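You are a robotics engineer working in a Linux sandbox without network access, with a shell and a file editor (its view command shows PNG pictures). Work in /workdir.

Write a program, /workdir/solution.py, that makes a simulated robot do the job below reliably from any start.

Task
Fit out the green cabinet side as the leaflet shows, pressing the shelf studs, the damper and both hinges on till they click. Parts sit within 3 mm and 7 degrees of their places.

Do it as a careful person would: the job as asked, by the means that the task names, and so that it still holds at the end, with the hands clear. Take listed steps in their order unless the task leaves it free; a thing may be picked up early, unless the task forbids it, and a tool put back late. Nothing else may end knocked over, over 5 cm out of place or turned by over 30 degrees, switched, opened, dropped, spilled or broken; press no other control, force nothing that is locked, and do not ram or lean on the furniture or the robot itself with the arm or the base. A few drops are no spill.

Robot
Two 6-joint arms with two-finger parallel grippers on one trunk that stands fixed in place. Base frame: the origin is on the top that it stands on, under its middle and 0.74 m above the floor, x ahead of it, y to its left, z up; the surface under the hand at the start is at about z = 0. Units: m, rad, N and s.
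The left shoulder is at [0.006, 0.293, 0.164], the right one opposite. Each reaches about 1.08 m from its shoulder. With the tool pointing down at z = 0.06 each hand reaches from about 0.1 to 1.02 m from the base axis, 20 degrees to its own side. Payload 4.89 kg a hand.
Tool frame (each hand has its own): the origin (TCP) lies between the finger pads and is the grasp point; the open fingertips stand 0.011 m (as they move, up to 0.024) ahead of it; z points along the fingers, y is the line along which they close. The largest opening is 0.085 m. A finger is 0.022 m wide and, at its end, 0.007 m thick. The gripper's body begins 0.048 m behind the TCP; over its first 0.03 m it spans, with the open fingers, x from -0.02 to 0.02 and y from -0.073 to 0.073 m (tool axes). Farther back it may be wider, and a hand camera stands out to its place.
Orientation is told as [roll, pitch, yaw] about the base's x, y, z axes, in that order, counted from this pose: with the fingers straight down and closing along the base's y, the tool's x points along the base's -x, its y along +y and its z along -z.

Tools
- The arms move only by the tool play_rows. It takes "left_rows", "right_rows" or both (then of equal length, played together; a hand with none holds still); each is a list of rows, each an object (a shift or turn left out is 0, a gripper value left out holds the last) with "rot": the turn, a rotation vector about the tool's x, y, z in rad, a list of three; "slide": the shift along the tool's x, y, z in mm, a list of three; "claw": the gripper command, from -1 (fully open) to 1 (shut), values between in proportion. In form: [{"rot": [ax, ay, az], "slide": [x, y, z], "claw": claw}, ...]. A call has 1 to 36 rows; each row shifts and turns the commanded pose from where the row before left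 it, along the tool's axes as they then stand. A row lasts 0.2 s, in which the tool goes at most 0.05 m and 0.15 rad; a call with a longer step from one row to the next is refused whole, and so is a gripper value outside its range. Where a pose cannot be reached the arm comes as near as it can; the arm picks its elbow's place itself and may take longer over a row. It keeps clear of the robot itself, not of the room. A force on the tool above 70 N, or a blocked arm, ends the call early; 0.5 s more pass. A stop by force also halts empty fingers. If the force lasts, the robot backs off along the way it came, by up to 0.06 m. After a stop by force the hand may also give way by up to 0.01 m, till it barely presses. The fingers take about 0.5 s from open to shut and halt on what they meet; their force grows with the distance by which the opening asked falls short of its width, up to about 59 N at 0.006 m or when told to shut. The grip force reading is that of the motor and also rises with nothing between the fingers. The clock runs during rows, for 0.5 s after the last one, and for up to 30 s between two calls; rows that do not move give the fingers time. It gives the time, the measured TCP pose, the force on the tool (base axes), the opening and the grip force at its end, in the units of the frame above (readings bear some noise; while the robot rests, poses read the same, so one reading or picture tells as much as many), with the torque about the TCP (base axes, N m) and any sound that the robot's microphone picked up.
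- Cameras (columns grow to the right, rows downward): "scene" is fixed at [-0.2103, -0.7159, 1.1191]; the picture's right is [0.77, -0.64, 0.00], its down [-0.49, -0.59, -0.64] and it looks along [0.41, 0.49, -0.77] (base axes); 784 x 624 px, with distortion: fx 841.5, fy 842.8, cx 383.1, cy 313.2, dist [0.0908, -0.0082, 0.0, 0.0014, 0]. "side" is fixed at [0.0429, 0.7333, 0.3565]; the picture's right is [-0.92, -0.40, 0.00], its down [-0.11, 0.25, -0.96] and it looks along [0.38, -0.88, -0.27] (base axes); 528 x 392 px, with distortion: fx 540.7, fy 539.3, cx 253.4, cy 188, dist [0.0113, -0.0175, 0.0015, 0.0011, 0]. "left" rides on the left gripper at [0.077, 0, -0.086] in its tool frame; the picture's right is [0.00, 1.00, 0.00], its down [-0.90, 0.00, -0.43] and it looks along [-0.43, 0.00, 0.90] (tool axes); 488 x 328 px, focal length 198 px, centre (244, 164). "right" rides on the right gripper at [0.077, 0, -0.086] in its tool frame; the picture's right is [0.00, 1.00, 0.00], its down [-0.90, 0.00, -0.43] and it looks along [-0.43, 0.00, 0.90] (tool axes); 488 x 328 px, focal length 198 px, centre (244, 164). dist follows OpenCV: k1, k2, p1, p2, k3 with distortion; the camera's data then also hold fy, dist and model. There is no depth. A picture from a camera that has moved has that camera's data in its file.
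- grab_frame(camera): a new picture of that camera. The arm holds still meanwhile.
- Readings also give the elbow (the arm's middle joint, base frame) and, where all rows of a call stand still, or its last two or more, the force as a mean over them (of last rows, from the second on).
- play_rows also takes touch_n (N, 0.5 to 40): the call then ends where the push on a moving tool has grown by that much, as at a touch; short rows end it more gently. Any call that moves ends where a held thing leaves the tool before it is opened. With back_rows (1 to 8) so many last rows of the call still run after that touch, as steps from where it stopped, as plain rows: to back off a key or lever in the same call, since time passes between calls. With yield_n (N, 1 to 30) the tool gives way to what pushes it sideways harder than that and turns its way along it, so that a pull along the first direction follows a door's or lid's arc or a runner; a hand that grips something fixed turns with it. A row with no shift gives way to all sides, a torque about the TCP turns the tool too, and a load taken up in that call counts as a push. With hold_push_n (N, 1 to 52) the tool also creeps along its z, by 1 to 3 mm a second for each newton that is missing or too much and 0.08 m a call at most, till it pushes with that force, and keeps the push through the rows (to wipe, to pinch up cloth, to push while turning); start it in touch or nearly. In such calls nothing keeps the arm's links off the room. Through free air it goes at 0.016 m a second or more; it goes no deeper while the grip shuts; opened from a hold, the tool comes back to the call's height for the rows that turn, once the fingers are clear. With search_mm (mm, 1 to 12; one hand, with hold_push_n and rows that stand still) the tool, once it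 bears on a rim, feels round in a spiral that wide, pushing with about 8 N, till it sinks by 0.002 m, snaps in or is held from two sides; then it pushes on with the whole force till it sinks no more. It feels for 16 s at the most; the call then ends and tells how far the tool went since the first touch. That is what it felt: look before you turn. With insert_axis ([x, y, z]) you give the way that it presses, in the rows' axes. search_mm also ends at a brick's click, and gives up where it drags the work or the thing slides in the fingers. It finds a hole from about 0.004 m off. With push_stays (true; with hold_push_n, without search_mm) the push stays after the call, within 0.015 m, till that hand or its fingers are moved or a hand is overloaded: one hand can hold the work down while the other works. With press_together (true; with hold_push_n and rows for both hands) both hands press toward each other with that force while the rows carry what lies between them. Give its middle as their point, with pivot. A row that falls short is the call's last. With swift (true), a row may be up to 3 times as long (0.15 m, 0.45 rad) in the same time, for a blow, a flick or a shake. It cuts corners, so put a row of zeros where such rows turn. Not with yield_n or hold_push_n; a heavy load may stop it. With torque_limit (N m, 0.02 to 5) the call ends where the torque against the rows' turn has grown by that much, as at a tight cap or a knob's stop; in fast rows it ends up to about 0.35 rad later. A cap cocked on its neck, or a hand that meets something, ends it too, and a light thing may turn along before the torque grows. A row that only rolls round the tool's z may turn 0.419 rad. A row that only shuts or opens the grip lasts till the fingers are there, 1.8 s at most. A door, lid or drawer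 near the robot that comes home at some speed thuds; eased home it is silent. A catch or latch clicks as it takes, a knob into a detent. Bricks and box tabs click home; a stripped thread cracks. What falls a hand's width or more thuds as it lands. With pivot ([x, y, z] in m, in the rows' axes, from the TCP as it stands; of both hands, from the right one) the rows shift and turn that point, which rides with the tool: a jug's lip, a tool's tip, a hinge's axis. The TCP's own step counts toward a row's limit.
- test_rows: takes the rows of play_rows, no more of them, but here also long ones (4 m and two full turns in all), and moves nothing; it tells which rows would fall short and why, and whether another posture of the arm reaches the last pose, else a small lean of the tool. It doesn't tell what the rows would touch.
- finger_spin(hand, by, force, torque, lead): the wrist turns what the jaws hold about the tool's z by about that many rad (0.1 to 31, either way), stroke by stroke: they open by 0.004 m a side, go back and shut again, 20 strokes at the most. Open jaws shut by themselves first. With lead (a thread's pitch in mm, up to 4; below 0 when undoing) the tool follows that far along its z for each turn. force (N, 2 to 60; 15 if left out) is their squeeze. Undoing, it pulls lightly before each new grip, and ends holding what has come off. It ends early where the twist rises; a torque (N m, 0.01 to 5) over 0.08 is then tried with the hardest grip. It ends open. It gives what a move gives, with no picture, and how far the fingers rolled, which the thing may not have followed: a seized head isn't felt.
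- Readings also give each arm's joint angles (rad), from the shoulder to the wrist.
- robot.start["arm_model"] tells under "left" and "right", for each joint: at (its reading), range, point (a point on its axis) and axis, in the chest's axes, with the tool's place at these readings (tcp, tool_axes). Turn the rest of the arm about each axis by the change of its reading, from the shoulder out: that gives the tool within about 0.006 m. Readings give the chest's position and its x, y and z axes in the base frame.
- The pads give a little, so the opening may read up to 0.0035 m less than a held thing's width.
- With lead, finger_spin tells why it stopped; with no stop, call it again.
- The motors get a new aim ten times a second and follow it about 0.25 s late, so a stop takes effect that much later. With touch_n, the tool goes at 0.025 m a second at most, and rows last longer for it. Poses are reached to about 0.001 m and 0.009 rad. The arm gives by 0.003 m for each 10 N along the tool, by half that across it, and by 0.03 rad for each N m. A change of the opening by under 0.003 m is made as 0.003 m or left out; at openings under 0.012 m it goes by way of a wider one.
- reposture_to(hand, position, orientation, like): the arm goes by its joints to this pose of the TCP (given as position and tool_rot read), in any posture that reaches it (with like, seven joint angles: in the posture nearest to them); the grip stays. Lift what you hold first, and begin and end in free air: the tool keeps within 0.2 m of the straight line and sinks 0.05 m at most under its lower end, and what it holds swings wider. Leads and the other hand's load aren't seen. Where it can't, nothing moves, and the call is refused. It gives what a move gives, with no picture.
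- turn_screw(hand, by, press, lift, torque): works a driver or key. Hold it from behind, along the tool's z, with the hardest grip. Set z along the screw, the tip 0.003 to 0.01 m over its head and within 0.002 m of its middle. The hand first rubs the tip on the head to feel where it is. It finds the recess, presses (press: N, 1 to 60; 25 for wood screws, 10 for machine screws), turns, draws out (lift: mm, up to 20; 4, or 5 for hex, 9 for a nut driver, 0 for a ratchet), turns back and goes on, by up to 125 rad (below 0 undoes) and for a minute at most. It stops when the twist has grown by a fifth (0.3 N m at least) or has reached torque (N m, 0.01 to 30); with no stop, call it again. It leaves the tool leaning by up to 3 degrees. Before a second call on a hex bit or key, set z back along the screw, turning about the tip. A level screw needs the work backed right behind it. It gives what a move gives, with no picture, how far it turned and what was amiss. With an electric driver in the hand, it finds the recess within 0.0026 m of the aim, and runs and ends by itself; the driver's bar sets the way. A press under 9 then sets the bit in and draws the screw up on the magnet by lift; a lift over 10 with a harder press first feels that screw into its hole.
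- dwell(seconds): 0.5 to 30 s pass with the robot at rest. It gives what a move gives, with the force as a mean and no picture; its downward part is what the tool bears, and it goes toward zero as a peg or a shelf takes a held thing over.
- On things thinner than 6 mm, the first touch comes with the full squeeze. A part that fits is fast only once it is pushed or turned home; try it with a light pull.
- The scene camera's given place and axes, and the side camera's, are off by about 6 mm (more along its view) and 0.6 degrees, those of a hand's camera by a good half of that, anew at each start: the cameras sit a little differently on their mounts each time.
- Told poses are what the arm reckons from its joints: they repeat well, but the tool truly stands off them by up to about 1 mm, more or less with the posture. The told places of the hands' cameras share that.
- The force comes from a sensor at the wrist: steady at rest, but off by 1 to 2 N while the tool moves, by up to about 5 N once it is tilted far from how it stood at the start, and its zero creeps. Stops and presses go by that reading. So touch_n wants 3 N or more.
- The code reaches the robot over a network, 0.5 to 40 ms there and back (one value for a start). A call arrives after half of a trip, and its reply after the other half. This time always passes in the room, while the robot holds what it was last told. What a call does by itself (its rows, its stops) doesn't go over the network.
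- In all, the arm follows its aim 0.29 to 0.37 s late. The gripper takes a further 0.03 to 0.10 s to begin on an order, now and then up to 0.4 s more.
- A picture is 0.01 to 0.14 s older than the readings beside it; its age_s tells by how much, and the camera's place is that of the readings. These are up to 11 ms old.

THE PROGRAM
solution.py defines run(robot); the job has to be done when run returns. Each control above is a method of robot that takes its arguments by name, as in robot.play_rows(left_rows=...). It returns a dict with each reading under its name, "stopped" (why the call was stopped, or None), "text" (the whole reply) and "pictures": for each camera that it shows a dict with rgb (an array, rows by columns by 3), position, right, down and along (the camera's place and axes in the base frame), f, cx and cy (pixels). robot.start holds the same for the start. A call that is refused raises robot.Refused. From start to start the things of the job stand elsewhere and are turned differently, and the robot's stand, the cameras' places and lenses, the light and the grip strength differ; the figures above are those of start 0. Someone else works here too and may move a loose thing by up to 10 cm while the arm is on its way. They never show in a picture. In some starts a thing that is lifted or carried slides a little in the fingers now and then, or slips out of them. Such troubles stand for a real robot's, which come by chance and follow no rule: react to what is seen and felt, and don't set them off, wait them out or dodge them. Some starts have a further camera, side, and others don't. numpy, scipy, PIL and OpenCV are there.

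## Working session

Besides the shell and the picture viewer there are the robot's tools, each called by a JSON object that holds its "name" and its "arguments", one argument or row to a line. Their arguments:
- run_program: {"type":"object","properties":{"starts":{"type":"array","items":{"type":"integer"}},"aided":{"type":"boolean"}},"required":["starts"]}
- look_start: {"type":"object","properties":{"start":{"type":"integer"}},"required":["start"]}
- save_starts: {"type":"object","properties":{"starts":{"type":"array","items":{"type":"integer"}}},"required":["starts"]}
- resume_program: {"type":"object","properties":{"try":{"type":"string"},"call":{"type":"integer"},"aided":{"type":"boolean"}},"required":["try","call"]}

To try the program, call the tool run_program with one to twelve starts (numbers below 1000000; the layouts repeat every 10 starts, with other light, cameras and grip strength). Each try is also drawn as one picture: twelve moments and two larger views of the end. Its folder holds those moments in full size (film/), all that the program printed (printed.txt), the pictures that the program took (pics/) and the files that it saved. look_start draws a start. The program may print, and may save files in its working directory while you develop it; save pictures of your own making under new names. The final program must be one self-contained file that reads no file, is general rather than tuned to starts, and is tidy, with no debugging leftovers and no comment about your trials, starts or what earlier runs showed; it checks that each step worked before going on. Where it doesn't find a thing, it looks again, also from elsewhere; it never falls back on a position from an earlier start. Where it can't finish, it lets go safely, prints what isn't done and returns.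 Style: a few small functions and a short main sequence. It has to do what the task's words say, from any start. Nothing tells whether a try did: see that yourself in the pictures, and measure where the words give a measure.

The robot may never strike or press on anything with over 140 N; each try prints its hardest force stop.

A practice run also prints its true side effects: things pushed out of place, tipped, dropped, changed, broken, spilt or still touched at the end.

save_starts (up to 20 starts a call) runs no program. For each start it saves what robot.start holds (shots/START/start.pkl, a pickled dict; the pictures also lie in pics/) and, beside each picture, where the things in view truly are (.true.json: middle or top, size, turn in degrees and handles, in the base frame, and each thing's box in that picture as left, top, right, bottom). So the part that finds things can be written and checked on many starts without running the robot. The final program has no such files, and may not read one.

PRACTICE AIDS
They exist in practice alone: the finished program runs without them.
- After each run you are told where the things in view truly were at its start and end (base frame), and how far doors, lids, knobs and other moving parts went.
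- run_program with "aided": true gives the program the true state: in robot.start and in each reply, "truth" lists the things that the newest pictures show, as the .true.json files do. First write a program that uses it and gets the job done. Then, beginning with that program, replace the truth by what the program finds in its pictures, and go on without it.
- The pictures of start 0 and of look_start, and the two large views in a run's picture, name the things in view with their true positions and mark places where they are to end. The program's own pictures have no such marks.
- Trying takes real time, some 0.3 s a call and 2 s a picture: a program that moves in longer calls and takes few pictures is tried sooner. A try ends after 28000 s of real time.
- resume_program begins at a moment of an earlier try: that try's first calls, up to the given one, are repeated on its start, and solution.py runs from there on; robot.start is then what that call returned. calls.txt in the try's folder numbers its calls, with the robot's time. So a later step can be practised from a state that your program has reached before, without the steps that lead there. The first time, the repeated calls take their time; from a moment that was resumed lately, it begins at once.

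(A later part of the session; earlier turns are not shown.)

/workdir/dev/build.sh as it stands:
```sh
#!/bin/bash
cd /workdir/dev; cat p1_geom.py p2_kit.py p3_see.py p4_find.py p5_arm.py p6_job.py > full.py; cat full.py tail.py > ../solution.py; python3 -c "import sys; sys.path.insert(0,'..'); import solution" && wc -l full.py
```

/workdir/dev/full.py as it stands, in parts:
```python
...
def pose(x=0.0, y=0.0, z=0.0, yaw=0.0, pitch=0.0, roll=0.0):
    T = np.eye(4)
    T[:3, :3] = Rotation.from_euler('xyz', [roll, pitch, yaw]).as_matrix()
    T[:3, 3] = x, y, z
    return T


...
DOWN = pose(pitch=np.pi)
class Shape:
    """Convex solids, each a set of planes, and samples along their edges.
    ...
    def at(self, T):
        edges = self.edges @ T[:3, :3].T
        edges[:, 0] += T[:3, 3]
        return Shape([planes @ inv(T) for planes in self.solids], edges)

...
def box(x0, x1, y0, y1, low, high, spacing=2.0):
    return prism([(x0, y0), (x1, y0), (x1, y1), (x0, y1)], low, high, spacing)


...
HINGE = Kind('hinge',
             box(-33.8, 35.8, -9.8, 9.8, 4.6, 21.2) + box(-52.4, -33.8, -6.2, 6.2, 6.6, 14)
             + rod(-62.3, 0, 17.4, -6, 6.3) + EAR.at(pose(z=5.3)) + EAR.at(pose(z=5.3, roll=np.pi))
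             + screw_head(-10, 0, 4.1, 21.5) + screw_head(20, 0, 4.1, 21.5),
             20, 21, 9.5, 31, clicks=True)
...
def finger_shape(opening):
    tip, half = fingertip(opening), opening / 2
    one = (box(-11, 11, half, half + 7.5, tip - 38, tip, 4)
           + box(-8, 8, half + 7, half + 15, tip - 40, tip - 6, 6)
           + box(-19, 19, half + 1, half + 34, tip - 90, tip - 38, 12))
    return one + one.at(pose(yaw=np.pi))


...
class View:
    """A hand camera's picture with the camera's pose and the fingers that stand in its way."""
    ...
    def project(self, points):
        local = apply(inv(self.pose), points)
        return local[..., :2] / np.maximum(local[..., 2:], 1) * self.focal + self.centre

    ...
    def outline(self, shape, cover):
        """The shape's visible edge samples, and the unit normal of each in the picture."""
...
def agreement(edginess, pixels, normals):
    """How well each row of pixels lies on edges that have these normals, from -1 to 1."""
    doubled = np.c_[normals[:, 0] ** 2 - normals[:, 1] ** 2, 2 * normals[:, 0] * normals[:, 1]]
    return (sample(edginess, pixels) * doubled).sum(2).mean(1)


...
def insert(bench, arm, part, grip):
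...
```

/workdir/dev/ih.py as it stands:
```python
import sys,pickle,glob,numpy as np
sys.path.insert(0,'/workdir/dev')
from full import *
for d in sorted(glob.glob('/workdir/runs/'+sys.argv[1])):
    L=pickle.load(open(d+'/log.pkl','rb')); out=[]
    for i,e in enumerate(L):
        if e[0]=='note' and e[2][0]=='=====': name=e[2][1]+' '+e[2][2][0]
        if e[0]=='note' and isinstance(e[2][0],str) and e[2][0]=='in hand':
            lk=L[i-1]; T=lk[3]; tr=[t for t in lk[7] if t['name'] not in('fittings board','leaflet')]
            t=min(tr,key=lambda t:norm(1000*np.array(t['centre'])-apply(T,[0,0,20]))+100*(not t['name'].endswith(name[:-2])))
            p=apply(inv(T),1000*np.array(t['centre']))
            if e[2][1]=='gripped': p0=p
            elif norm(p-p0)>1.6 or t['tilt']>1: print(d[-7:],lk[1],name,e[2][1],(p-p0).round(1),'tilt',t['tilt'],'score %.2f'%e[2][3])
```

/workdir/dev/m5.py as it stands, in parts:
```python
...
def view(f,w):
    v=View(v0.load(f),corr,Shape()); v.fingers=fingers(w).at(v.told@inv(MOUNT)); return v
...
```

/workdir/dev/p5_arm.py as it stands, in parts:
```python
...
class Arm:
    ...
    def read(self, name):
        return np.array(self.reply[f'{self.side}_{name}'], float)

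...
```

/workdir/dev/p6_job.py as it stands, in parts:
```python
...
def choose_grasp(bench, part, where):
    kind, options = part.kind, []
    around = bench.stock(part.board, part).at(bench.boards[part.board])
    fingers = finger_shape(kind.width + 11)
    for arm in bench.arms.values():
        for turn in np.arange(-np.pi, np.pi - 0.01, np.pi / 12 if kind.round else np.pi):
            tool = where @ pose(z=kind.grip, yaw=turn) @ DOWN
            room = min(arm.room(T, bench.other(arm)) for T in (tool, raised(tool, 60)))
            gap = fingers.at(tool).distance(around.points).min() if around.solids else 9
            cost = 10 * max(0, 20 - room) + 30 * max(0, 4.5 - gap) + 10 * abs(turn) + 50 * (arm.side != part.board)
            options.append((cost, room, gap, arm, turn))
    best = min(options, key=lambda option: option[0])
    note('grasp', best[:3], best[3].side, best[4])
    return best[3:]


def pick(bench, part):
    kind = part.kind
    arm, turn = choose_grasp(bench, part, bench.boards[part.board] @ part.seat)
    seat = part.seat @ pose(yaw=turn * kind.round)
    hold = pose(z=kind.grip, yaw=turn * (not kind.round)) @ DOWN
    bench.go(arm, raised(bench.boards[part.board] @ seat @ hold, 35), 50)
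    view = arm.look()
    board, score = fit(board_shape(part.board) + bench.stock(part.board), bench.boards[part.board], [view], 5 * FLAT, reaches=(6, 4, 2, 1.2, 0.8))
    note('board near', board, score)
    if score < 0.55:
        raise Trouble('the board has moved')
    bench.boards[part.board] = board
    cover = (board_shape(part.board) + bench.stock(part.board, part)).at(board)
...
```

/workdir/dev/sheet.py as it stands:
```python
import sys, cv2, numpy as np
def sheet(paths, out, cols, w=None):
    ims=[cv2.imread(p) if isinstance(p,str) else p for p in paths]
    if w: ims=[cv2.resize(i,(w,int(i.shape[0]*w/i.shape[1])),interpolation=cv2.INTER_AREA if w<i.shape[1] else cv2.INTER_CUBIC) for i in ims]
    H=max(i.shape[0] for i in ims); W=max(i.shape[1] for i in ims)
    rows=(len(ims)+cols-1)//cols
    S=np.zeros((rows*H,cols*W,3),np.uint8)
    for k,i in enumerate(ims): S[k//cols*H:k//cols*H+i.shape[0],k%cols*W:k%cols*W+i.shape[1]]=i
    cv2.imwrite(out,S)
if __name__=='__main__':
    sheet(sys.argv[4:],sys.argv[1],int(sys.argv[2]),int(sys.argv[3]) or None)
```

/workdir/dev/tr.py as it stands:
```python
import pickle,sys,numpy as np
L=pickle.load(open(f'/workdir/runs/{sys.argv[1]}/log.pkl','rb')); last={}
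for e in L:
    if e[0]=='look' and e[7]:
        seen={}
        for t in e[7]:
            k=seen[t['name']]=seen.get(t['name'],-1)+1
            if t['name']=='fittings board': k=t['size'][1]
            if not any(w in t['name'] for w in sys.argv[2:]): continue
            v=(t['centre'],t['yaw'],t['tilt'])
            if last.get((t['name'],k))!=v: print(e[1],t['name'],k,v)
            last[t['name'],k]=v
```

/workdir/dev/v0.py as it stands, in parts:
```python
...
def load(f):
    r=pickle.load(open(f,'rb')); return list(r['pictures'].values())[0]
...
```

```bash
cd /workdir; for s in 2 3 6; do grep -E "=====|touch|lean|search|push|top|press" runs/011_start$s/notes.txt | sed -E 's/^\[[0-9]+ [0-9]+s\] //; s/stopped in.*//; s/None//; s/\] \[[^]]*\]( r\[[^]]*\])?/]/' | tr '\n' ' ' | sed 's/=====/\n/g; s/, /,/g; s/  */ /g'; echo; done
```

```text
 dowel left touch [-0.3,-0.2,5.8] lean [0.1,-0.3,4.4] push 18 [0.1,-0.8,1.4] push 24 [-0.4,-0.8,-0.6] top [0.5,-0.4,-0.5] press 30 [-0.0,-0.1,-1.0] [-0.2,-0.8,29.8] press 50 [-0.1,-0.2,-1.1] [-1.0,0.7,49.7] 
 dowel right touch [-0.1,0.5,8.6] lean [0.3,0.2,7.8] push 18 [0.4,0.2,5.4] push 24 [0.8,0.4,2.4] top [-0.5,0.1,3.0] press 30 [0.7,-0.0,-0.2] [-1.1,-1.6,29.6] press 50 [0.1,0.1,-0.5] [-0.6,-0.5,49.3] 
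 shelf stud right touch [0.2,0.1,1.2] lean [0.5,0.4,1.1] top [0.6,0.7,1.6] press 30 [0.0,0.1,0.2] [-0.6,-1.3,28.8] snap 
 shelf stud left touch [0.3,-0.4,0.9] lean [0.5,-0.3,0.7] top [0.2,0.7,0.9] press 30 [-0.3,0.6,-0.3] [0.6,2.0,28.5] snap 
 damper right touch [0.4,-0.1,1.0] lean [0.4,0.0,0.8] top [0.1,0.3,1.4] press 30 [-0.1,0.4,0.1] [0.6,-0.7,30.3] snap 
 hinge plate right touch [0.0,-0.2,0.0] lean [0.0,-0.4,-0.1] 
 hinge plate left touch [-0.2,-0.2,-0.3] lean [-0.0,-0.4,-0.4] 
 hinge left touch [0.4,0.7,1.5] lean [0.7,0.7,1.2] top [-0.0,1.0,1.5] press 30 [-0.2,0.7,1.1] [-0.3,-0.3,29.5] press 50 [-0.2,0.6,0.2] [1.1,-0.9,48.7] snap 
 hinge right touch [-0.0,-0.5,1.2] lean [-0.2,-0.6,1.1] top [0.1,-0.2,1.4] press 30 [0.2,0.2,0.3] [-1.8,-0.7,29.1] snap 

 dowel left touch [-0.3,-0.1,8.4] lean [-0.2,-0.7,6.9] push 18 [-0.0,-0.8,4.7] push 24 [-0.3,-0.9,1.6] top [0.8,-0.3,2.0] press 30 [1.9,-1.6,-0.5] [-1.2,1.1,29.8] press 50 [1.7,-1.4,-0.9] [0.2,0.1,49.2] 
 dowel right touch [0.2,-0.7,5.6] lean [0.3,-0.6,4.0] push 18 [0.2,-0.9,-0.5] push 24 [0.2,-0.9,-0.6] top [-0.0,-0.4,0.2] press 30 [0.2,-0.3,-0.2] [-1.1,-1.6,27.8] press 50 [-0.2,-0.6,-0.4] [-2.1,-0.5,50.4] 
 shelf stud right touch [0.0,-0.3,0.9] lean [0.1,-0.5,0.8] top [-0.3,-0.2,1.8] press 30 [-0.2,-0.3,0.3] [-0.6,0.5,25.9] snap 
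 shelf stud left touch [0.1,-0.5,0.7] lean [0.3,-0.2,0.7] top [0.5,0.4,0.9] press 30 [0.2,0.3,-0.5] [0.7,-1.0,27.1] snap 
 damper right touch [0.2,-0.5,0.9] lean [0.1,-0.7,0.6] top [0.0,0.2,1.5] press 30 [-0.4,0.0,0.3] [-1.0,1.5,29.7] snap 
 hinge plate right touch [0.1,-0.4,-0.3] lean [0.3,-0.6,-0.5] 
 hinge plate left touch [0.4,-0.4,-0.3] lean [0.7,-0.7,-0.5] 
 hinge left touch [0.4,0.0,0.8] lean [0.4,0.0,0.7] top [0.1,-0.3,1.7] press 30 [-0.2,-1.0,0.2] [1.0,-1.3,27.1] snap 
 hinge right TROUBLE the right arm was stopped: 

 dowel left touch [0.4,0.6,9.3] lean [0.1,1.2,7.8] push 18 [0.5,1.0,4.3] push 24 [0.6,0.8,1.6] top [0.9,0.5,1.9] press 30 [1.9,-0.7,-1.0] [-2.1,-0.4,28.5] press 50 [1.8,-0.7,-1.2] [-0.8,0.1,48.6] 
 dowel right touch [0.6,0.2,3.5] lean [0.6,0.5,0.1] push 18 [0.4,0.8,-0.3] push 24 [0.2,0.8,-0.3] top [0.4,0.5,-0.1] press 30 [0.6,0.6,-0.6] [-1.8,-0.9,29.6] press 50 [-0.2,0.5,-0.6] [0.6,-0.3,47.0] 
 shelf stud right touch [-0.1,0.5,1.1] lean [-0.2,0.5,1.0] top [0.3,-0.2,1.4] press 30 [-0.0,-0.4,-0.0] [-2.4,1.9,28.7] snap 
 shelf stud left touch [0.4,0.8,5.7] lean [0.6,0.4,-0.1] top [0.8,-0.9,0.6] press 30 [0.5,-0.4,-0.8] [0.5,0.6,29.9] snap 
 damper right touch [0.3,0.3,1.4] lean [0.3,0.0,1.3] top [0.3,0.2,1.5] press 30 [-0.1,0.3,-0.0] [-0.5,0.0,27.4] snap 
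 hinge plate right touch [-0.4,0.0,7.8] lean [-0.4,-0.1,0.3] 
 hinge plate left touch [0.1,0.1,0.2] lean [0.0,0.1,-0.0] 
 hinge left touch [0.5,0.3,1.7] lean [0.2,0.1,1.6] top [0.1,0.1,1.4] press 30 [0.0,0.3,0.2] [-0.6,0.2,29.0] snap 
 hinge right touch [-0.2,0.2,4.9] lean [-0.2,0.6,3.9] push 18 [0.0,0.4,2.8] push 24 [0.1,0.2,2.7] top [-0.1,-0.2,1.5] press 30 [-0.1,-0.4,1.1] [-2.5,0.2,30.7] press 50 [-0.3,-0.8,-0.0] [-1.8,2.0,49.3] snap 
```

```bash
cd /workdir; python3 dev/tr.py 011_start3 "cabinet hinge" | tail -3;  python3 dev/tr.py 011_start8 "cabinet hinge" | tail -7; python3 dev/sheet.py view/a.png 3 600 $(ls runs/011_start3/pics/*_right.png | tail -3) $(ls runs/011_start8/pics/*_right.png | tail -9 | head -3)
```

```text
236 cabinet hinge 0 ([0.265, 0.025, 0.026], -90.0, 0)
244 cabinet hinge 1 ([0.311, -0.41, 0.077], -87.0, 0)
246 cabinet hinge 1 ([0.312, -0.279, 0.027], -101.0, 9)
5 cabinet hinge 1 ([0.344, -0.48, 0.03], -86.0, 0)
217 cabinet hinge 0 ([0.24, 0.314, 0.03], -90.0, 0)
219 cabinet hinge 0 ([0.243, 0.312, 0.03], -90.0, 0)
229 cabinet hinge 1 ([0.344, -0.479, 0.03], -86.0, 0)
231 cabinet hinge 1 ([0.344, -0.479, 0.077], -86.0, 0)
233 cabinet hinge 1 ([0.265, -0.185, 0.046], -90.0, 0)
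249 cabinet hinge 1 ([0.265, -0.185, 0.026], -90.0, 0)
```

View /workdir/view/a.png

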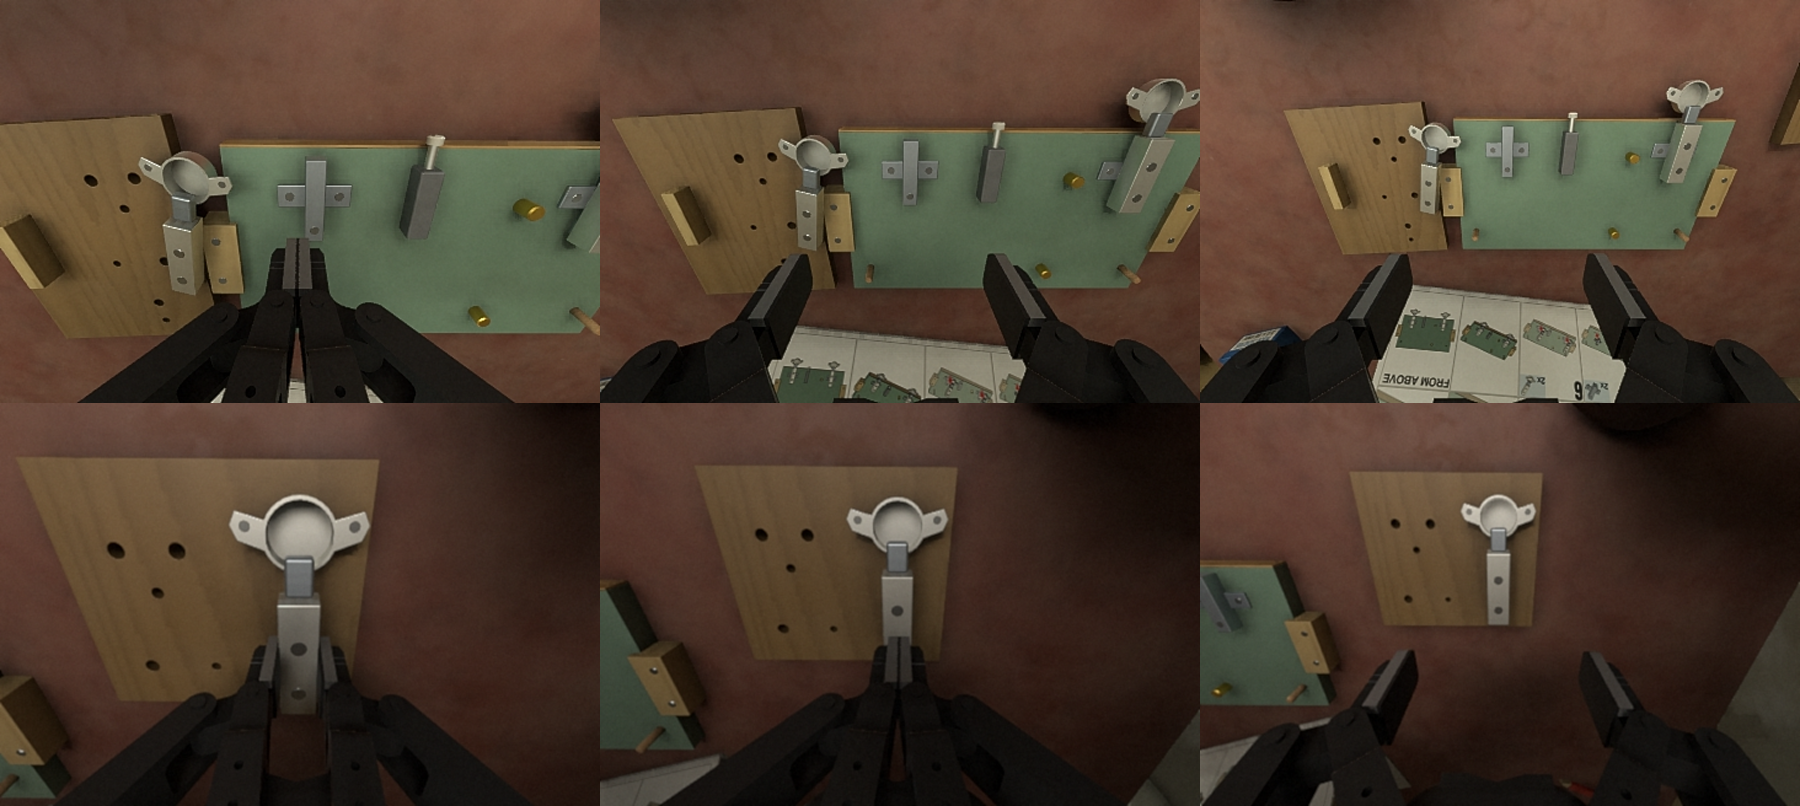

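```bash
cd /workdir; python3 - <<'E'
p='dev/p6_job.py'; s=open(p).read()
s=s.replace("tool = where @ pose(z=kind.grip, yaw=turn) @ DOWN","tool = where @ pose(-17 * (kind is HINGE), z=kind.grip, yaw=turn) @ DOWN")
s=s.replace("hold = pose(z=kind.grip, yaw","hold = pose(-17 * (kind is HINGE), z=kind.grip, yaw")
open(p,'w').write(s)
E
dev/build.sh
```

```text
729 full.py
```

{"name": "run_program", "arguments": {
  "starts": [20,21,22,23,24,25,26,27,28,29,31,35],
  "aided": true
}}

```text
start 20: the program ran to its end; ended at 256 s after 203 calls; force stops 0; side effects: none; picture: runs/012_start20/film.png
truly, at the start (base frame, m): hinge plate middle [0.357, 0.182, 0.018], turned -62.0 degrees; beech dowel middle [0.431, 0.203, 0.022], turned -62.0 degrees; hinge plate middle [0.344, -0.398, 0.018], turned -84.0 degrees; beech dowel middle [0.417, -0.373, 0.022], turned -84.0 degrees; cabinet hinge middle [0.345, 0.266, 0.03], turned -62.0 degrees; shelf stud middle [0.411, 0.24, 0.019], turned -62.0 degrees; cabinet hinge middle [0.382, -0.474, 0.03], turned -84.0 degrees; shelf stud middle [0.421, -0.415, 0.019], turned -84.0 degrees; door damper middle [0.466, -0.388, 0.02], turned -84.0 degrees; leaflet middle [0.659, -0.049, 0.133], turned -92.0 degrees; screw box middle [0.68, -0.64, 0.024], turned -73.0 degrees; fittings board middle [0.41, -0.425, 0.018], turned -84.0 degrees; fittings board middle [0.369, 0.227, 0.018], turned -62.0 degrees
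truly, at the end (base frame, m): hinge plate middle [0.295, -0.003, 0.03], turned -131.0 degrees; beech dowel middle [0.407, 0.067, 0.024], turned -90.0 degrees; hinge plate middle [0.288, -0.185, 0.02], turned -90.0 degrees; beech dowel middle [0.407, -0.228, 0.023], turned -60.0 degrees; cabinet hinge middle [0.345, 0.266, 0.03], turned -62.0 degrees; shelf stud middle [0.295, -0.028, 0.021], turned -90.0 degrees; cabinet hinge middle [0.382, -0.474, 0.03], turned -84.0 degrees; shelf stud middle [0.407, -0.028, 0.021], turned -104.0 degrees; door damper middle [0.278, -0.11, 0.022], turned -90.0 degrees; fittings board middle [0.37, 0.226, 0.018], turned -62.0 degrees; fittings board middle [0.41, -0.425, 0.018], turned -84.0 degrees; leaflet middle [0.659, -0.049, 0.133], turned -92.0 degrees; screw box middle [0.68, -0.64, 0.024], turned -73.0 degrees
91 TROUBLE the board has moved
198 TROUBLE the left arm was stopped: stopped in row 6 (left hand): the held thing left the tool; the commanded pose is now the measured one
real 246 cpu 5

start 21: the program ran to its end; ended at 269 s after 202 calls; force stops 0; side effects: none; picture: runs/012_start21/film.png
truly, at the start (base frame, m): hinge plate middle [0.225, 0.229, 0.018], turned -83.0 degrees; beech dowel middle [0.301, 0.223, 0.022], turned -83.0 degrees; hinge plate middle [0.174, -0.339, 0.018], turned -86.0 degrees; beech dowel middle [0.248, -0.318, 0.022], turned -86.0 degrees; cabinet hinge middle [0.243, 0.312, 0.03], turned -83.0 degrees; shelf stud middle [0.296, 0.264, 0.019], turned -83.0 degrees; cabinet hinge middle [0.209, -0.417, 0.03], turned -86.0 degrees; shelf stud middle [0.251, -0.36, 0.019], turned -86.0 degrees; door damper middle [0.297, -0.335, 0.02], turned -86.0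 degrees; leaflet middle [0.628, -0.017, 0.133], turned -84.0 degrees; screw box middle [0.68, -0.64, 0.024], turned -73.0 degrees
truly, at the end (base frame, m): hinge plate middle [0.224, 0.23, 0.018], turned -83.0 degrees; beech dowel middle [0.407, 0.068, 0.024], turned -90.0 degrees; hinge plate middle [0.288, -0.185, 0.02], turned -90.0 degrees; beech dowel middle [0.407, -0.228, 0.024], turned -60.0 degrees; cabinet hinge middle [0.243, 0.313, 0.03], turned -83.0 degrees; shelf stud middle [0.295, -0.028, 0.021], turned -90.0 degrees; cabinet hinge middle [0.209, -0.417, 0.03], turned -86.0 degrees; shelf stud middle [0.407, -0.028, 0.021], turned -104.0 degrees; door damper middle [0.279, -0.11, 0.022], turned -90.0 degrees; fittings board middle [0.252, 0.267, 0.018], turned -83.0 degrees
197 TROUBLE the left arm was stopped: stopped in row 7 (left hand): the held thing left the tool; the commanded pose is now the measured one
real 256 cpu 4

start 22: the program ran to its end; ended at 351 s after 260 calls; force stops 0; side effects: none; picture: runs/012_start22/film.png
truly, at the start (base frame, m): hinge plate middle [0.169, 0.192, 0.018], turned -91.0 degrees; beech dowel middle [0.243, 0.175, 0.022], turned -91.0 degrees; hinge plate middle [0.262, -0.388, 0.018], turned -87.0 degrees; beech dowel middle [0.336, -0.368, 0.022], turned -87.0 degrees; cabinet hinge middle [0.2, 0.272, 0.03], turned -91.0 degrees; shelf stud middle [0.244, 0.217, 0.019], turned -91.0 degrees; cabinet hinge middle [0.294, -0.466, 0.03], turned -87.0 degrees; shelf stud middle [0.338, -0.41, 0.019], turned -87.0 degrees; door damper middle [0.384, -0.386, 0.02], turned -87.0 degrees; leaflet middle [0.631, -0.115, 0.133], turned -80.0 degrees; fittings board middle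 [0.202, 0.226, 0.018], turned -91.0 degrees
truly, at the end (base frame, m): hinge plate middle [0.288, 0.025, 0.02], turned -90.0 degrees; beech dowel middle [0.407, 0.067, 0.024], turned -90.0 degrees; hinge plate middle [0.288, -0.185, 0.02], turned -90.0 degrees; beech dowel middle [0.407, -0.228, 0.024], turned -60.0 degrees; cabinet hinge middle [0.265, 0.025, 0.026], turned -90.0 degrees; shelf stud middle [0.295, -0.028, 0.021], turned -89.0 degrees; cabinet hinge middle [0.265, -0.185, 0.026], turned -90.0 degrees; shelf stud middle [0.407, -0.028, 0.021], turned -104.0 degrees; door damper middle [0.279, -0.11, 0.022], turned -90.0 degrees; fittings board middle [0.326, -0.419, 0.018], turned -87.0 degrees; leaflet middle [0.631, -0.115, 0.133], turned -80.0 degrees; fittings board middle [0.202, 0.226, 0.018], turned -91.0 degrees
real 324 cpu 5

start 23: the program ran to its end; ended at 355 s after 253 calls; force stops 0; side effects: none; picture: runs/012_start23/film.png
truly, at the start (base frame, m): hinge plate middle [0.169, 0.199, 0.018], turned -85.0 degrees; beech dowel middle [0.245, 0.189, 0.022], turned -85.0 degrees; hinge plate middle [0.278, -0.332, 0.018], turned -87.0 degrees; beech dowel middle [0.352, -0.312, 0.022], turned -87.0 degrees; cabinet hinge middle [0.191, 0.281, 0.03], turned -85.0 degrees; shelf stud middle [0.242, 0.231, 0.019], turned -85.0 degrees; cabinet hinge middle [0.311, -0.41, 0.03], turned -87.0 degrees; shelf stud middle [0.354, -0.354, 0.019], turned -87.0 degrees; door damper middle [0.4, -0.329, 0.02], turned -87.0 degrees; leaflet middle [0.652, -0.17, 0.133], turned -99.0 degrees; fittings board middle [0.342, -0.362, 0.018], turned -87.0 degrees; screw box middle [0.68, -0.64, 0.024], turned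 -73.0 degrees
truly, at the end (base frame, m): hinge plate middle [0.288, 0.025, 0.02], turned -90.0 degrees; beech dowel middle [0.407, 0.068, 0.023], turned -90.0 degrees; hinge plate middle [0.288, -0.185, 0.02], turned -90.0 degrees; beech dowel middle [0.407, -0.228, 0.024], turned -60.0 degrees; cabinet hinge middle [0.265, 0.025, 0.026], turned -90.0 degrees; shelf stud middle [0.295, -0.028, 0.021], turned -90.0 degrees; cabinet hinge middle [0.265, -0.185, 0.026], turned -90.0 degrees; shelf stud middle [0.407, -0.028, 0.021], turned -105.0 degrees; door damper middle [0.279, -0.11, 0.022], turned -90.0 degrees; fittings board middle [0.342, -0.362, 0.018], turned -87.0 degrees; leaflet middle [0.652, -0.17, 0.133], turned -99.0 degrees; fittings board middle [0.198, 0.236, 0.018], turned -85.0 degrees
real 322 cpu 5

start 24: the program ran to its end; ended at 357 s after 254 calls; force stops 0; side effects: none; picture: runs/012_start24/film.png
truly, at the start (base frame, m): hinge plate middle [0.36, 0.228, 0.018], turned -61.0 degrees; beech dowel middle [0.433, 0.25, 0.022], turned -61.0 degrees; hinge plate middle [0.267, -0.366, 0.018], turned -74.0 degrees; beech dowel middle [0.334, -0.33, 0.022], turned -74.0 degrees; cabinet hinge middle [0.347, 0.312, 0.03], turned -61.0 degrees; shelf stud middle [0.413, 0.287, 0.019], turned -61.0 degrees; cabinet hinge middle [0.317, -0.435, 0.03], turned -74.0 degrees; shelf stud middle [0.346, -0.37, 0.019], turned -74.0 degrees; door damper middle [0.386, -0.336, 0.02], turned -74.0 degrees; leaflet middle [0.633, -0.016, 0.133], turned -81.0 degrees; fittings board middle [0.337, -0.381, 0.018], turned -74.0 degrees; screw box middle [0.68, -0.64, 0.024], turned -73.0 degrees; fittings board middle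 [0.372, 0.273, 0.018], turned -61.0 degrees
truly, at the end (base frame, m): hinge plate middle [0.288, 0.025, 0.02], turned -90.0 degrees; beech dowel middle [0.407, 0.068, 0.024], turned -90.0 degrees; hinge plate middle [0.288, -0.185, 0.02], turned -90.0 degrees; beech dowel middle [0.407, -0.228, 0.023], turned -56.0 degrees; cabinet hinge middle [0.265, 0.025, 0.026], turned -90.0 degrees; shelf stud middle [0.295, -0.028, 0.021], turned -90.0 degrees; cabinet hinge middle [0.265, -0.185, 0.026], turned -90.0 degrees; shelf stud middle [0.407, -0.028, 0.021], turned -105.0 degrees; door damper middle [0.279, -0.11, 0.022], turned -90.0 degrees; fittings board middle [0.337, -0.381, 0.018], turned -74.0 degrees; leaflet middle [0.633, -0.016, 0.133], turned -81.0 degrees; fittings board middle [0.372, 0.273, 0.018], turned -61.0 degrees
real 333 cpu 5

start 25: the program ran to its end; ended at 272 s after 200 calls; force stops 0; side effects: none; picture: runs/012_start25/film.png
truly, at the start (base frame, m): hinge plate middle [0.146, 0.149, 0.018], turned -57.0 degrees; beech dowel middle [0.218, 0.176, 0.022], turned -57.0 degrees; hinge plate middle [0.262, -0.423, 0.018], turned -73.0 degrees; beech dowel middle [0.329, -0.386, 0.022], turned -73.0 degrees; cabinet hinge middle [0.128, 0.232, 0.03], turned -57.0 degrees; shelf stud middle [0.196, 0.212, 0.019], turned -57.0 degrees; cabinet hinge middle [0.313, -0.492, 0.03], turned -73.0 degrees; shelf stud middle [0.341, -0.427, 0.019], turned -73.0 degrees; door damper middle [0.38, -0.392, 0.02], turned -73.0 degrees; leaflet middle [0.644, -0.059, 0.133], turned -86.0 degrees
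truly, at the end (base frame, m): hinge plate middle [0.147, 0.148, 0.018], turned -57.0 degrees; beech dowel middle [0.407, 0.068, 0.024], turned -90.0 degrees; hinge plate middle [0.288, -0.185, 0.02], turned -90.0 degrees; beech dowel middle [0.406, -0.228, 0.024], turned -60.0 degrees; cabinet hinge middle [0.128, 0.232, 0.03], turned -57.0 degrees; shelf stud middle [0.295, -0.028, 0.021], turned -90.0 degrees; cabinet hinge middle [0.313, -0.492, 0.03], turned -73.0 degrees; shelf stud middle [0.407, -0.028, 0.021], turned -105.0 degrees; door damper middle [0.279, -0.11, 0.022], turned -90.0 degrees; fittings board middle [0.156, 0.194, 0.018], turned -57.0 degrees
195 TROUBLE the left arm was stopped: stopped in row 5 (left hand): the held thing left the tool; the commanded pose is now the measured one
real 257 cpu 4

start 26: the program ran to its end; ended at 330 s after 258 calls; force stops 0; side effects: none; picture: runs/012_start26/film.png
truly, at the start (base frame, m): hinge plate middle [0.116, 0.192, 0.018], turned -112.0 degrees; beech dowel middle [0.18, 0.15, 0.022], turned -112.0 degrees; hinge plate middle [0.301, -0.357, 0.018], turned -71.0 degrees; beech dowel middle [0.366, -0.317, 0.022], turned -71.0 degrees; cabinet hinge middle [0.172, 0.256, 0.03], turned -112.0 degrees; shelf stud middle [0.195, 0.189, 0.019], turned -112.0 degrees; cabinet hinge middle [0.355, -0.422, 0.03], turned -71.0 degrees; shelf stud middle [0.38, -0.356, 0.019], turned -71.0 degrees; door damper middle [0.418, -0.32, 0.02], turned -71.0 degrees; leaflet middle [0.639, -0.098, 0.133], turned -97.0 degrees; fittings board middle [0.371, -0.368, 0.018], turned -71.0 degrees; screw box middle [0.68, -0.64, 0.024], turned -73.0 degrees
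truly, at the end (base frame, m): hinge plate middle [0.288, 0.025, 0.02], turned -90.0 degrees; beech dowel middle [0.407, 0.068, 0.023], turned -90.0 degrees; hinge plate middle [0.288, -0.185, 0.02], turned -90.0 degrees; beech dowel middle [0.406, -0.228, 0.024], turned -60.0 degrees; cabinet hinge middle [0.265, 0.025, 0.026], turned -90.0 degrees; shelf stud middle [0.295, -0.028, 0.021], turned -90.0 degrees; cabinet hinge middle [0.265, -0.185, 0.026], turned -90.0 degrees; shelf stud middle [0.407, -0.028, 0.021], turned -105.0 degrees; door damper middle [0.279, -0.11, 0.022], turned -89.0 degrees; fittings board middle [0.371, -0.368, 0.018], turned -71.0 degrees; leaflet middle [0.639, -0.098, 0.133], turned -97.0 degrees; fittings board middle [0.158, 0.212, 0.018], turned -112.0 degrees
real 310 cpu 5

start 27: the program ran to its end; ended at 350 s after 262 calls; force stops 0; side effects: none; picture: runs/012_start27/film.png
truly, at the start (base frame, m): hinge plate middle [0.181, 0.226, 0.018], turned -107.0 degrees; beech dowel middle [0.248, 0.189, 0.022], turned -107.0 degrees; hinge plate middle [0.265, -0.356, 0.018], turned -92.0 degrees; beech dowel middle [0.34, -0.342, 0.022], turned -92.0 degrees; cabinet hinge middle [0.232, 0.294, 0.03], turned -107.0 degrees; shelf stud middle [0.26, 0.229, 0.019], turned -107.0 degrees; cabinet hinge middle [0.292, -0.437, 0.03], turned -92.0 degrees; shelf stud middle [0.339, -0.384, 0.019], turned -92.0 degrees; door damper middle [0.387, -0.364, 0.02], turned -92.0 degrees; leaflet middle [0.636, -0.125, 0.133], turned -95.0 degrees; screw box middle [0.68, -0.64, 0.024], turned -73.0 degrees
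truly, at the end (base frame, m): hinge plate middle [0.288, 0.025, 0.02], turned -90.0 degrees; beech dowel middle [0.407, 0.068, 0.024], turned -91.0 degrees; hinge plate middle [0.288, -0.185, 0.02], turned -90.0 degrees; beech dowel middle [0.406, -0.228, 0.024], turned -60.0 degrees; cabinet hinge middle [0.265, 0.025, 0.026], turned -90.0 degrees; shelf stud middle [0.295, -0.028, 0.021], turned -90.0 degrees; cabinet hinge middle [0.265, -0.185, 0.026], turned -90.0 degrees; shelf stud middle [0.407, -0.028, 0.021], turned -104.0 degrees; door damper middle [0.278, -0.11, 0.022], turned -90.0 degrees; fittings board middle [0.327, -0.393, 0.018], turned -92.0 degrees; leaflet middle [0.636, -0.125, 0.133], turned -95.0 degrees; fittings board middle [0.221, 0.248, 0.018], turned -107.0 degrees
real 322 cpu 5

start 28: the program ran to its end; ended at 353 s after 264 calls; force stops 0; side effects: none; picture: runs/012_start28/film.png
truly, at the start (base frame, m): hinge plate middle [0.211, 0.233, 0.018], turned -90.0 degrees; beech dowel middle [0.286, 0.217, 0.022], turned -90.0 degrees; hinge plate middle [0.309, -0.402, 0.018], turned -86.0 degrees; beech dowel middle [0.383, -0.381, 0.022], turned -86.0 degrees; cabinet hinge middle [0.24, 0.313, 0.03], turned -90.0 degrees; shelf stud middle [0.286, 0.259, 0.019], turned -90.0 degrees; cabinet hinge middle [0.344, -0.48, 0.03], turned -86.0 degrees; shelf stud middle [0.386, -0.423, 0.019], turned -86.0 degrees; door damper middle [0.432, -0.398, 0.02], turned -86.0 degrees; leaflet middle [0.629, -0.068, 0.133], turned -71.0 degrees; fittings board middle [0.374, -0.431, 0.018], turned -86.0 degrees; screw box middle [0.68, -0.64, 0.024], turned -73.0 degrees
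truly, at the end (base frame, m): hinge plate middle [0.288, 0.025, 0.02], turned -90.0 degrees; beech dowel middle [0.406, 0.068, 0.024], turned -90.0 degrees; hinge plate middle [0.288, -0.185, 0.02], turned -90.0 degrees; beech dowel middle [0.407, -0.228, 0.023], turned -60.0 degrees; cabinet hinge middle [0.265, 0.025, 0.026], turned -90.0 degrees; shelf stud middle [0.295, -0.028, 0.021], turned -90.0 degrees; cabinet hinge middle [0.265, -0.185, 0.026], turned -90.0 degrees; shelf stud middle [0.407, -0.028, 0.021], turned -104.0 degrees; door damper middle [0.279, -0.11, 0.022], turned -90.0 degrees; fittings board middle [0.374, -0.431, 0.018], turned -86.0 degrees; leaflet middle [0.629, -0.068, 0.133], turned -71.0 degrees
real 325 cpu 5

start 29: the program ran to its end; ended at 354 s after 258 calls; force stops 0; side effects: none; picture: runs/012_start29/film.png
truly, at the start (base frame, m): hinge plate middle [0.368, 0.245, 0.018], turned -110.0 degrees; beech dowel middle [0.433, 0.204, 0.022], turned -110.0 degrees; hinge plate middle [0.259, -0.38, 0.018], turned -65.0 degrees; beech dowel middle [0.321, -0.334, 0.022], turned -66.0 degrees; cabinet hinge middle [0.423, 0.31, 0.03], turned -110.0 degrees; shelf stud middle [0.447, 0.244, 0.019], turned -110.0 degrees; cabinet hinge middle [0.319, -0.441, 0.03], turned -65.0 degrees; shelf stud middle [0.338, -0.372, 0.019], turned -66.0 degrees; door damper middle [0.372, -0.333, 0.02], turned -65.0 degrees; leaflet middle [0.643, -0.19, 0.133], turned -93.0 degrees; fittings board middle [0.33, -0.385, 0.018], turned -66.0 degrees; fittings board middle [0.41, 0.266, 0.018], turned -110.0 degrees; screw box middle [0.68, -0.64, 0.024], turned -73.0 degrees
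truly, at the end (base frame, m): hinge plate middle [0.288, 0.025, 0.02], turned -90.0 degrees; beech dowel middle [0.407, 0.068, 0.024], turned -85.0 degrees; hinge plate middle [0.288, -0.185, 0.02], turned -90.0 degrees; beech dowel middle [0.407, -0.228, 0.024], turned -61.0 degrees; cabinet hinge middle [0.265, 0.025, 0.026], turned -90.0 degrees; shelf stud middle [0.295, -0.028, 0.021], turned -90.0 degrees; cabinet hinge middle [0.265, -0.185, 0.026], turned -90.0 degrees; shelf stud middle [0.407, -0.028, 0.021], turned -102.0 degrees; door damper middle [0.278, -0.11, 0.022], turned -91.0 degrees; fittings board middle [0.33, -0.385, 0.018], turned -65.0 degrees; leaflet middle [0.643, -0.19, 0.133], turned -93.0 degrees
real 331 cpu 5

start 31: the program ran to its end; ended at 387 s after 259 calls; force stops 0; side effects: none; picture: runs/012_start31/film.png
truly, at the start (base frame, m): hinge plate middle [0.225, 0.229, 0.018], turned -83.0 degrees; beech dowel middle [0.301, 0.223, 0.022], turned -83.0 degrees; hinge plate middle [0.174, -0.339, 0.018], turned -86.0 degrees; beech dowel middle [0.248, -0.318, 0.022], turned -86.0 degrees; cabinet hinge middle [0.243, 0.312, 0.03], turned -83.0 degrees; shelf stud middle [0.296, 0.264, 0.019], turned -83.0 degrees; cabinet hinge middle [0.209, -0.417, 0.03], turned -86.0 degrees; shelf stud middle [0.251, -0.36, 0.019], turned -86.0 degrees; door damper middle [0.297, -0.335, 0.02], turned -86.0 degrees; leaflet middle [0.628, -0.017, 0.133], turned -84.0 degrees; screw box middle [0.68, -0.64, 0.024], turned -73.0 degrees
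truly, at the end (base frame, m): hinge plate middle [0.288, 0.025, 0.02], turned -90.0 degrees; beech dowel middle [0.407, 0.068, 0.024], turned -90.0 degrees; hinge plate middle [0.288, -0.185, 0.02], turned -90.0 degrees; beech dowel middle [0.406, -0.227, 0.024], turned -59.0 degrees; cabinet hinge middle [0.265, 0.025, 0.026], turned -90.0 degrees; shelf stud middle [0.295, -0.028, 0.021], turned -90.0 degrees; cabinet hinge middle [0.265, -0.185, 0.026], turned -90.0 degrees; shelf stud middle [0.407, -0.028, 0.021], turned -120.0 degrees; door damper middle [0.279, -0.11, 0.022], turned -90.0 degrees; fittings board middle [0.24, -0.37, 0.018], turned -86.0 degrees; leaflet middle [0.628, -0.017, 0.133], turned -84.0 degrees
real 353 cpu 5

start 35: the program ran to its end; ended at 356 s after 255 calls; force stops 0; side effects: none; picture: runs/012_start35/film.png
truly, at the start (base frame, m): hinge plate middle [0.146, 0.149, 0.018], turned -57.0 degrees; beech dowel middle [0.218, 0.176, 0.022], turned -57.0 degrees; hinge plate middle [0.262, -0.423, 0.018], turned -73.0 degrees; beech dowel middle [0.329, -0.386, 0.022], turned -73.0 degrees; cabinet hinge middle [0.128, 0.232, 0.03], turned -57.0 degrees; shelf stud middle [0.196, 0.212, 0.019], turned -57.0 degrees; cabinet hinge middle [0.313, -0.492, 0.03], turned -73.0 degrees; shelf stud middle [0.341, -0.427, 0.019], turned -73.0 degrees; door damper middle [0.38, -0.392, 0.02], turned -73.0 degrees; leaflet middle [0.644, -0.059, 0.133], turned -86.0 degrees; screw box middle [0.68, -0.64, 0.024], turned -73.0 degrees; fittings board middle [0.332, -0.438, 0.018], turned -73.0 degrees
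truly, at the end (base frame, m): hinge plate middle [0.288, 0.025, 0.02], turned -90.0 degrees; beech dowel middle [0.407, 0.068, 0.024], turned -90.0 degrees; hinge plate middle [0.288, -0.185, 0.02], turned -90.0 degrees; beech dowel middle [0.407, -0.228, 0.024], turned -60.0 degrees; cabinet hinge middle [0.265, 0.025, 0.026], turned -90.0 degrees; shelf stud middle [0.295, -0.028, 0.021], turned -90.0 degrees; cabinet hinge middle [0.265, -0.185, 0.026], turned -90.0 degrees; shelf stud middle [0.407, -0.028, 0.021], turned -105.0 degrees; door damper middle [0.279, -0.11, 0.022], turned -90.0 degrees; fittings board middle [0.332, -0.438, 0.018], turned -73.0 degrees; leaflet middle [0.644, -0.059, 0.133], turned -86.0 degrees; fittings board middle [0.155, 0.195, 0.018], turned -57.0 degrees
real 323 cpu 5
```

```bash
cd /workdir; for s in 20 21 22 23 24 25 26 27 28 29 31 35; do echo -n "$s:$(grep -c "heard snap" runs/012_start$s/notes.txt) "; grep heard runs/012_start$s/notes.txt | grep -v "heard snap$"; done; echo; python3 dev/ih.py '012*'; grep -B2 -A4 "board has moved" runs/012_start20/notes.txt | cut -c1-120; python3 dev/tr.py 012_start20 "hinge plate" | tail -2; grep -h "board near" runs/01[12]*/notes.txt | awk '{print $NF}' | sort -n | head -12 | tr '\n' ' '; echo; grep -h "search" runs/01[12]*/notes.txt | cut -c1-100; grep -hE "\] board (left|right)" runs/01[12]*/notes.txt | awk '{print $NF}' | sort -n | head -8 | tr '\n' ' '; python3 dev/sheet.py view/a.png 3 600 $(ls runs/012_start20/pics/*_left.png | tail -3)
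```

```text
20:3 21:3 22:5 23:5 24:5 25:3 26:5 27:5 28:5 29:5 31:5 35:5 
start20 108 shelf stud r over [ 0.8  0.6 -0.2] tilt 2 score 0.77
start21 98 shelf stud r lifted [-0.6  0.1  0.2] tilt 2 score 0.63
start21 100 shelf stud r over [-0.6 -0.   0.2] tilt 2 score 0.79
start29 101 shelf stud r over [ 1.4 -0.2  3.1] tilt 0 score 0.69
start31 176 hinge plate r over [-0.6  0.4  1.9] tilt 2 score 0.82
start31 240 hinge r lifted [1.3 0.4 3.5] tilt 24 score 0.30
start31 242 hinge r over [2.4 0.3 3.7] tilt 24 score 0.25
[89 117s] grasp (2.62 136.02 4.54) right 0.26
[91 119s] board near [410.4, -425.0, 0.0] r[0.0, 0.0, 6.3] 0.54
[91 119s] TROUBLE the board has moved
[98 125s] board right [410.4, -425.2, 0.0] r[0.0, 0.0, 6.4] 0.72
[98 125s] ===== shelf stud right
[98 125s] grasp (2.62 136.49 4.54) right 0.26
[100 130s] board near [410.3, -424.9, 0.0] r[0.0, 0.0, 6.3] 0.59
199 hinge plate 0 ([0.294, -0.002, 0.03], -131.0, 3)
201 hinge plate 0 ([0.295, -0.003, 0.03], -131.0, 0)
0.54 0.56 0.58 0.59 0.60 0.61 0.61 0.61 0.62 0.62 0.63 0.63 
[81 124s] search [-1.6, -0.6, 6.1] None
0.58 0.65 0.68 0.68 0.68 0.69 0.69 0.69 
```

View /workdir/view/a.png

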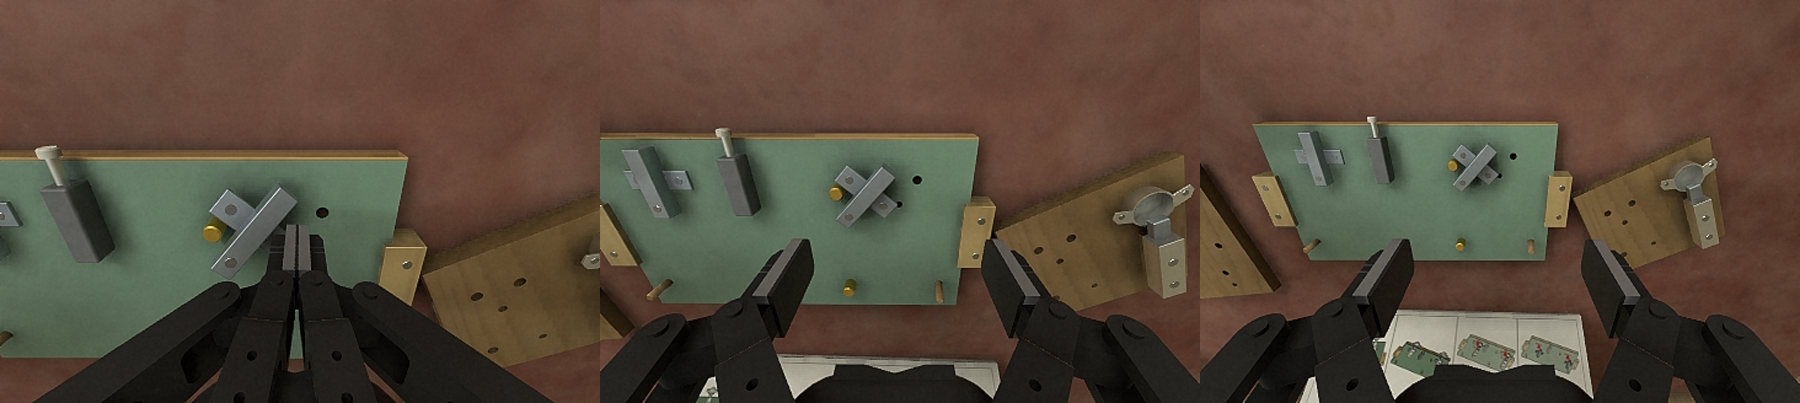

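```bash
cd /workdir; cat > dev/lv.py <<'E'
import sys,pickle,glob,json,numpy as np
sys.path.insert(0,'/workdir/dev')
from full import *
from PIL import Image
def looks(run):
    """all logged looks of a run: dicts with view, call, tool, truth, notes that follow"""
    d='/workdir/runs/'+run; L=pickle.load(open(d+'/log.pkl','rb'))
    fs=[f for f in sorted(glob.glob(d+'/pics/*.png'),key=lambda f:int(f.split('/')[-1].split('_')[0])) if not f.split('/')[-1].startswith('000')]
    lk=[(i,e) for i,e in enumerate(L) if e[0]=='look']; fs=fs[len(fs)-len(lk):]
    cal={e[2]:(e[5],e[6]) for i,e in lk}; out=[]
    for (i,e),f in zip(lk,fs):
        def make(e=e,f=f):
            p=json.load(open(f[:-4]+'.json')); p['rgb']=np.array(Image.open(f).convert('RGB'))
            return View(p,cal[e[2]][0],finger_shape(e[4]).at(e[3]))
        notes=[]
        for n in L[i+1:]:
            if n[0]!='note': break
            notes.append(n[2])
        out.append(dict(make=make,call=e[1],side=e[2],tool=e[3],opening=e[4],panel=cal[e[2]][1],truth=e[7],notes=notes,file=f))
    return out
def overlay(view,shapes,centre=None,half=60,k=5,cover=None):
    im=cv2.resize(view.rgb,None,fx=k,fy=k,interpolation=cv2.INTER_CUBIC)
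    for s,c in zip(shapes,[(255,0,255),(0,255,0),(0,255,255),(255,255,0)]*9):
        P,_=view.outline(s,cover or Shape())
        for u in view.project(P): cv2.circle(im,tuple(((u+.5)*k).astype(int)),1,c,-1)
    im=Image.fromarray(im)
    if centre is None: return im
    u=(view.project(np.array(centre))+.5)*k
    return im.crop((int(u[0]-half*k),int(u[1]-half*k),int(u[0]-half*k)+2*half*k,int(u[1]-half*k)+2*half*k))
def sheet(ims,cols,f='/workdir/view/a.png'):
    w,h=ims[0].size; o=Image.new('RGB',(w*cols,h*((len(ims)-1)//cols+1)))
    for i,m in enumerate(ims): o.paste(m,(w*(i%cols),h*(i//cols)))
    o.save(f)
E
cat > dev/m6.py <<'E'
from lv import *
from scipy.optimize import minimize
K=looks('012_start22'); V=[(k['make'](),k['panel']) for k in K[1:7]+K[8:14]]
def score(shape,V):
    t=0;n=0
    for v,P in V:
        p,nn=v.outline(shape.at(P),Shape())
        if len(p)>3: t+=agreement(v.edginess,v.project(p)[None],nn)[0]*len(p); n+=len(p)
    return t/n
def opt(f,x,V):
    x=np.array(x,float)
    for r in (12,6,2):
        for i in range(len(x)):
            c=[x+np.eye(len(x))[i]*d for d in np.linspace(-r,r,17)]
            x=max(c,key=lambda y:score(f(y),V))
    print(x.round(1),score(f(x),V)); return f(x)
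a=opt(lambda x:box(x[0],x[1],x[2],x[3],-18,0,6),[-156,22,-170,170],V)
b=opt(lambda x:box(x[0],x[1],x[2],x[3],-18,x[4])+box(x[0],x[1],-x[3],-x[2],-18,x[4]),[-105,-35,170,194,3],V)
sheet([overlay(V[i][0],[(a+b).at(V[i][1])],k=2) for i in (0,1)],2)
E
cd dev; python3 m6.py
```

```text
[-155.    34.  -169.5  169.2] 0.9260268135676457
[-96.5 -25.5 166.2 194.2   3. ] 0.5490621913677769
```

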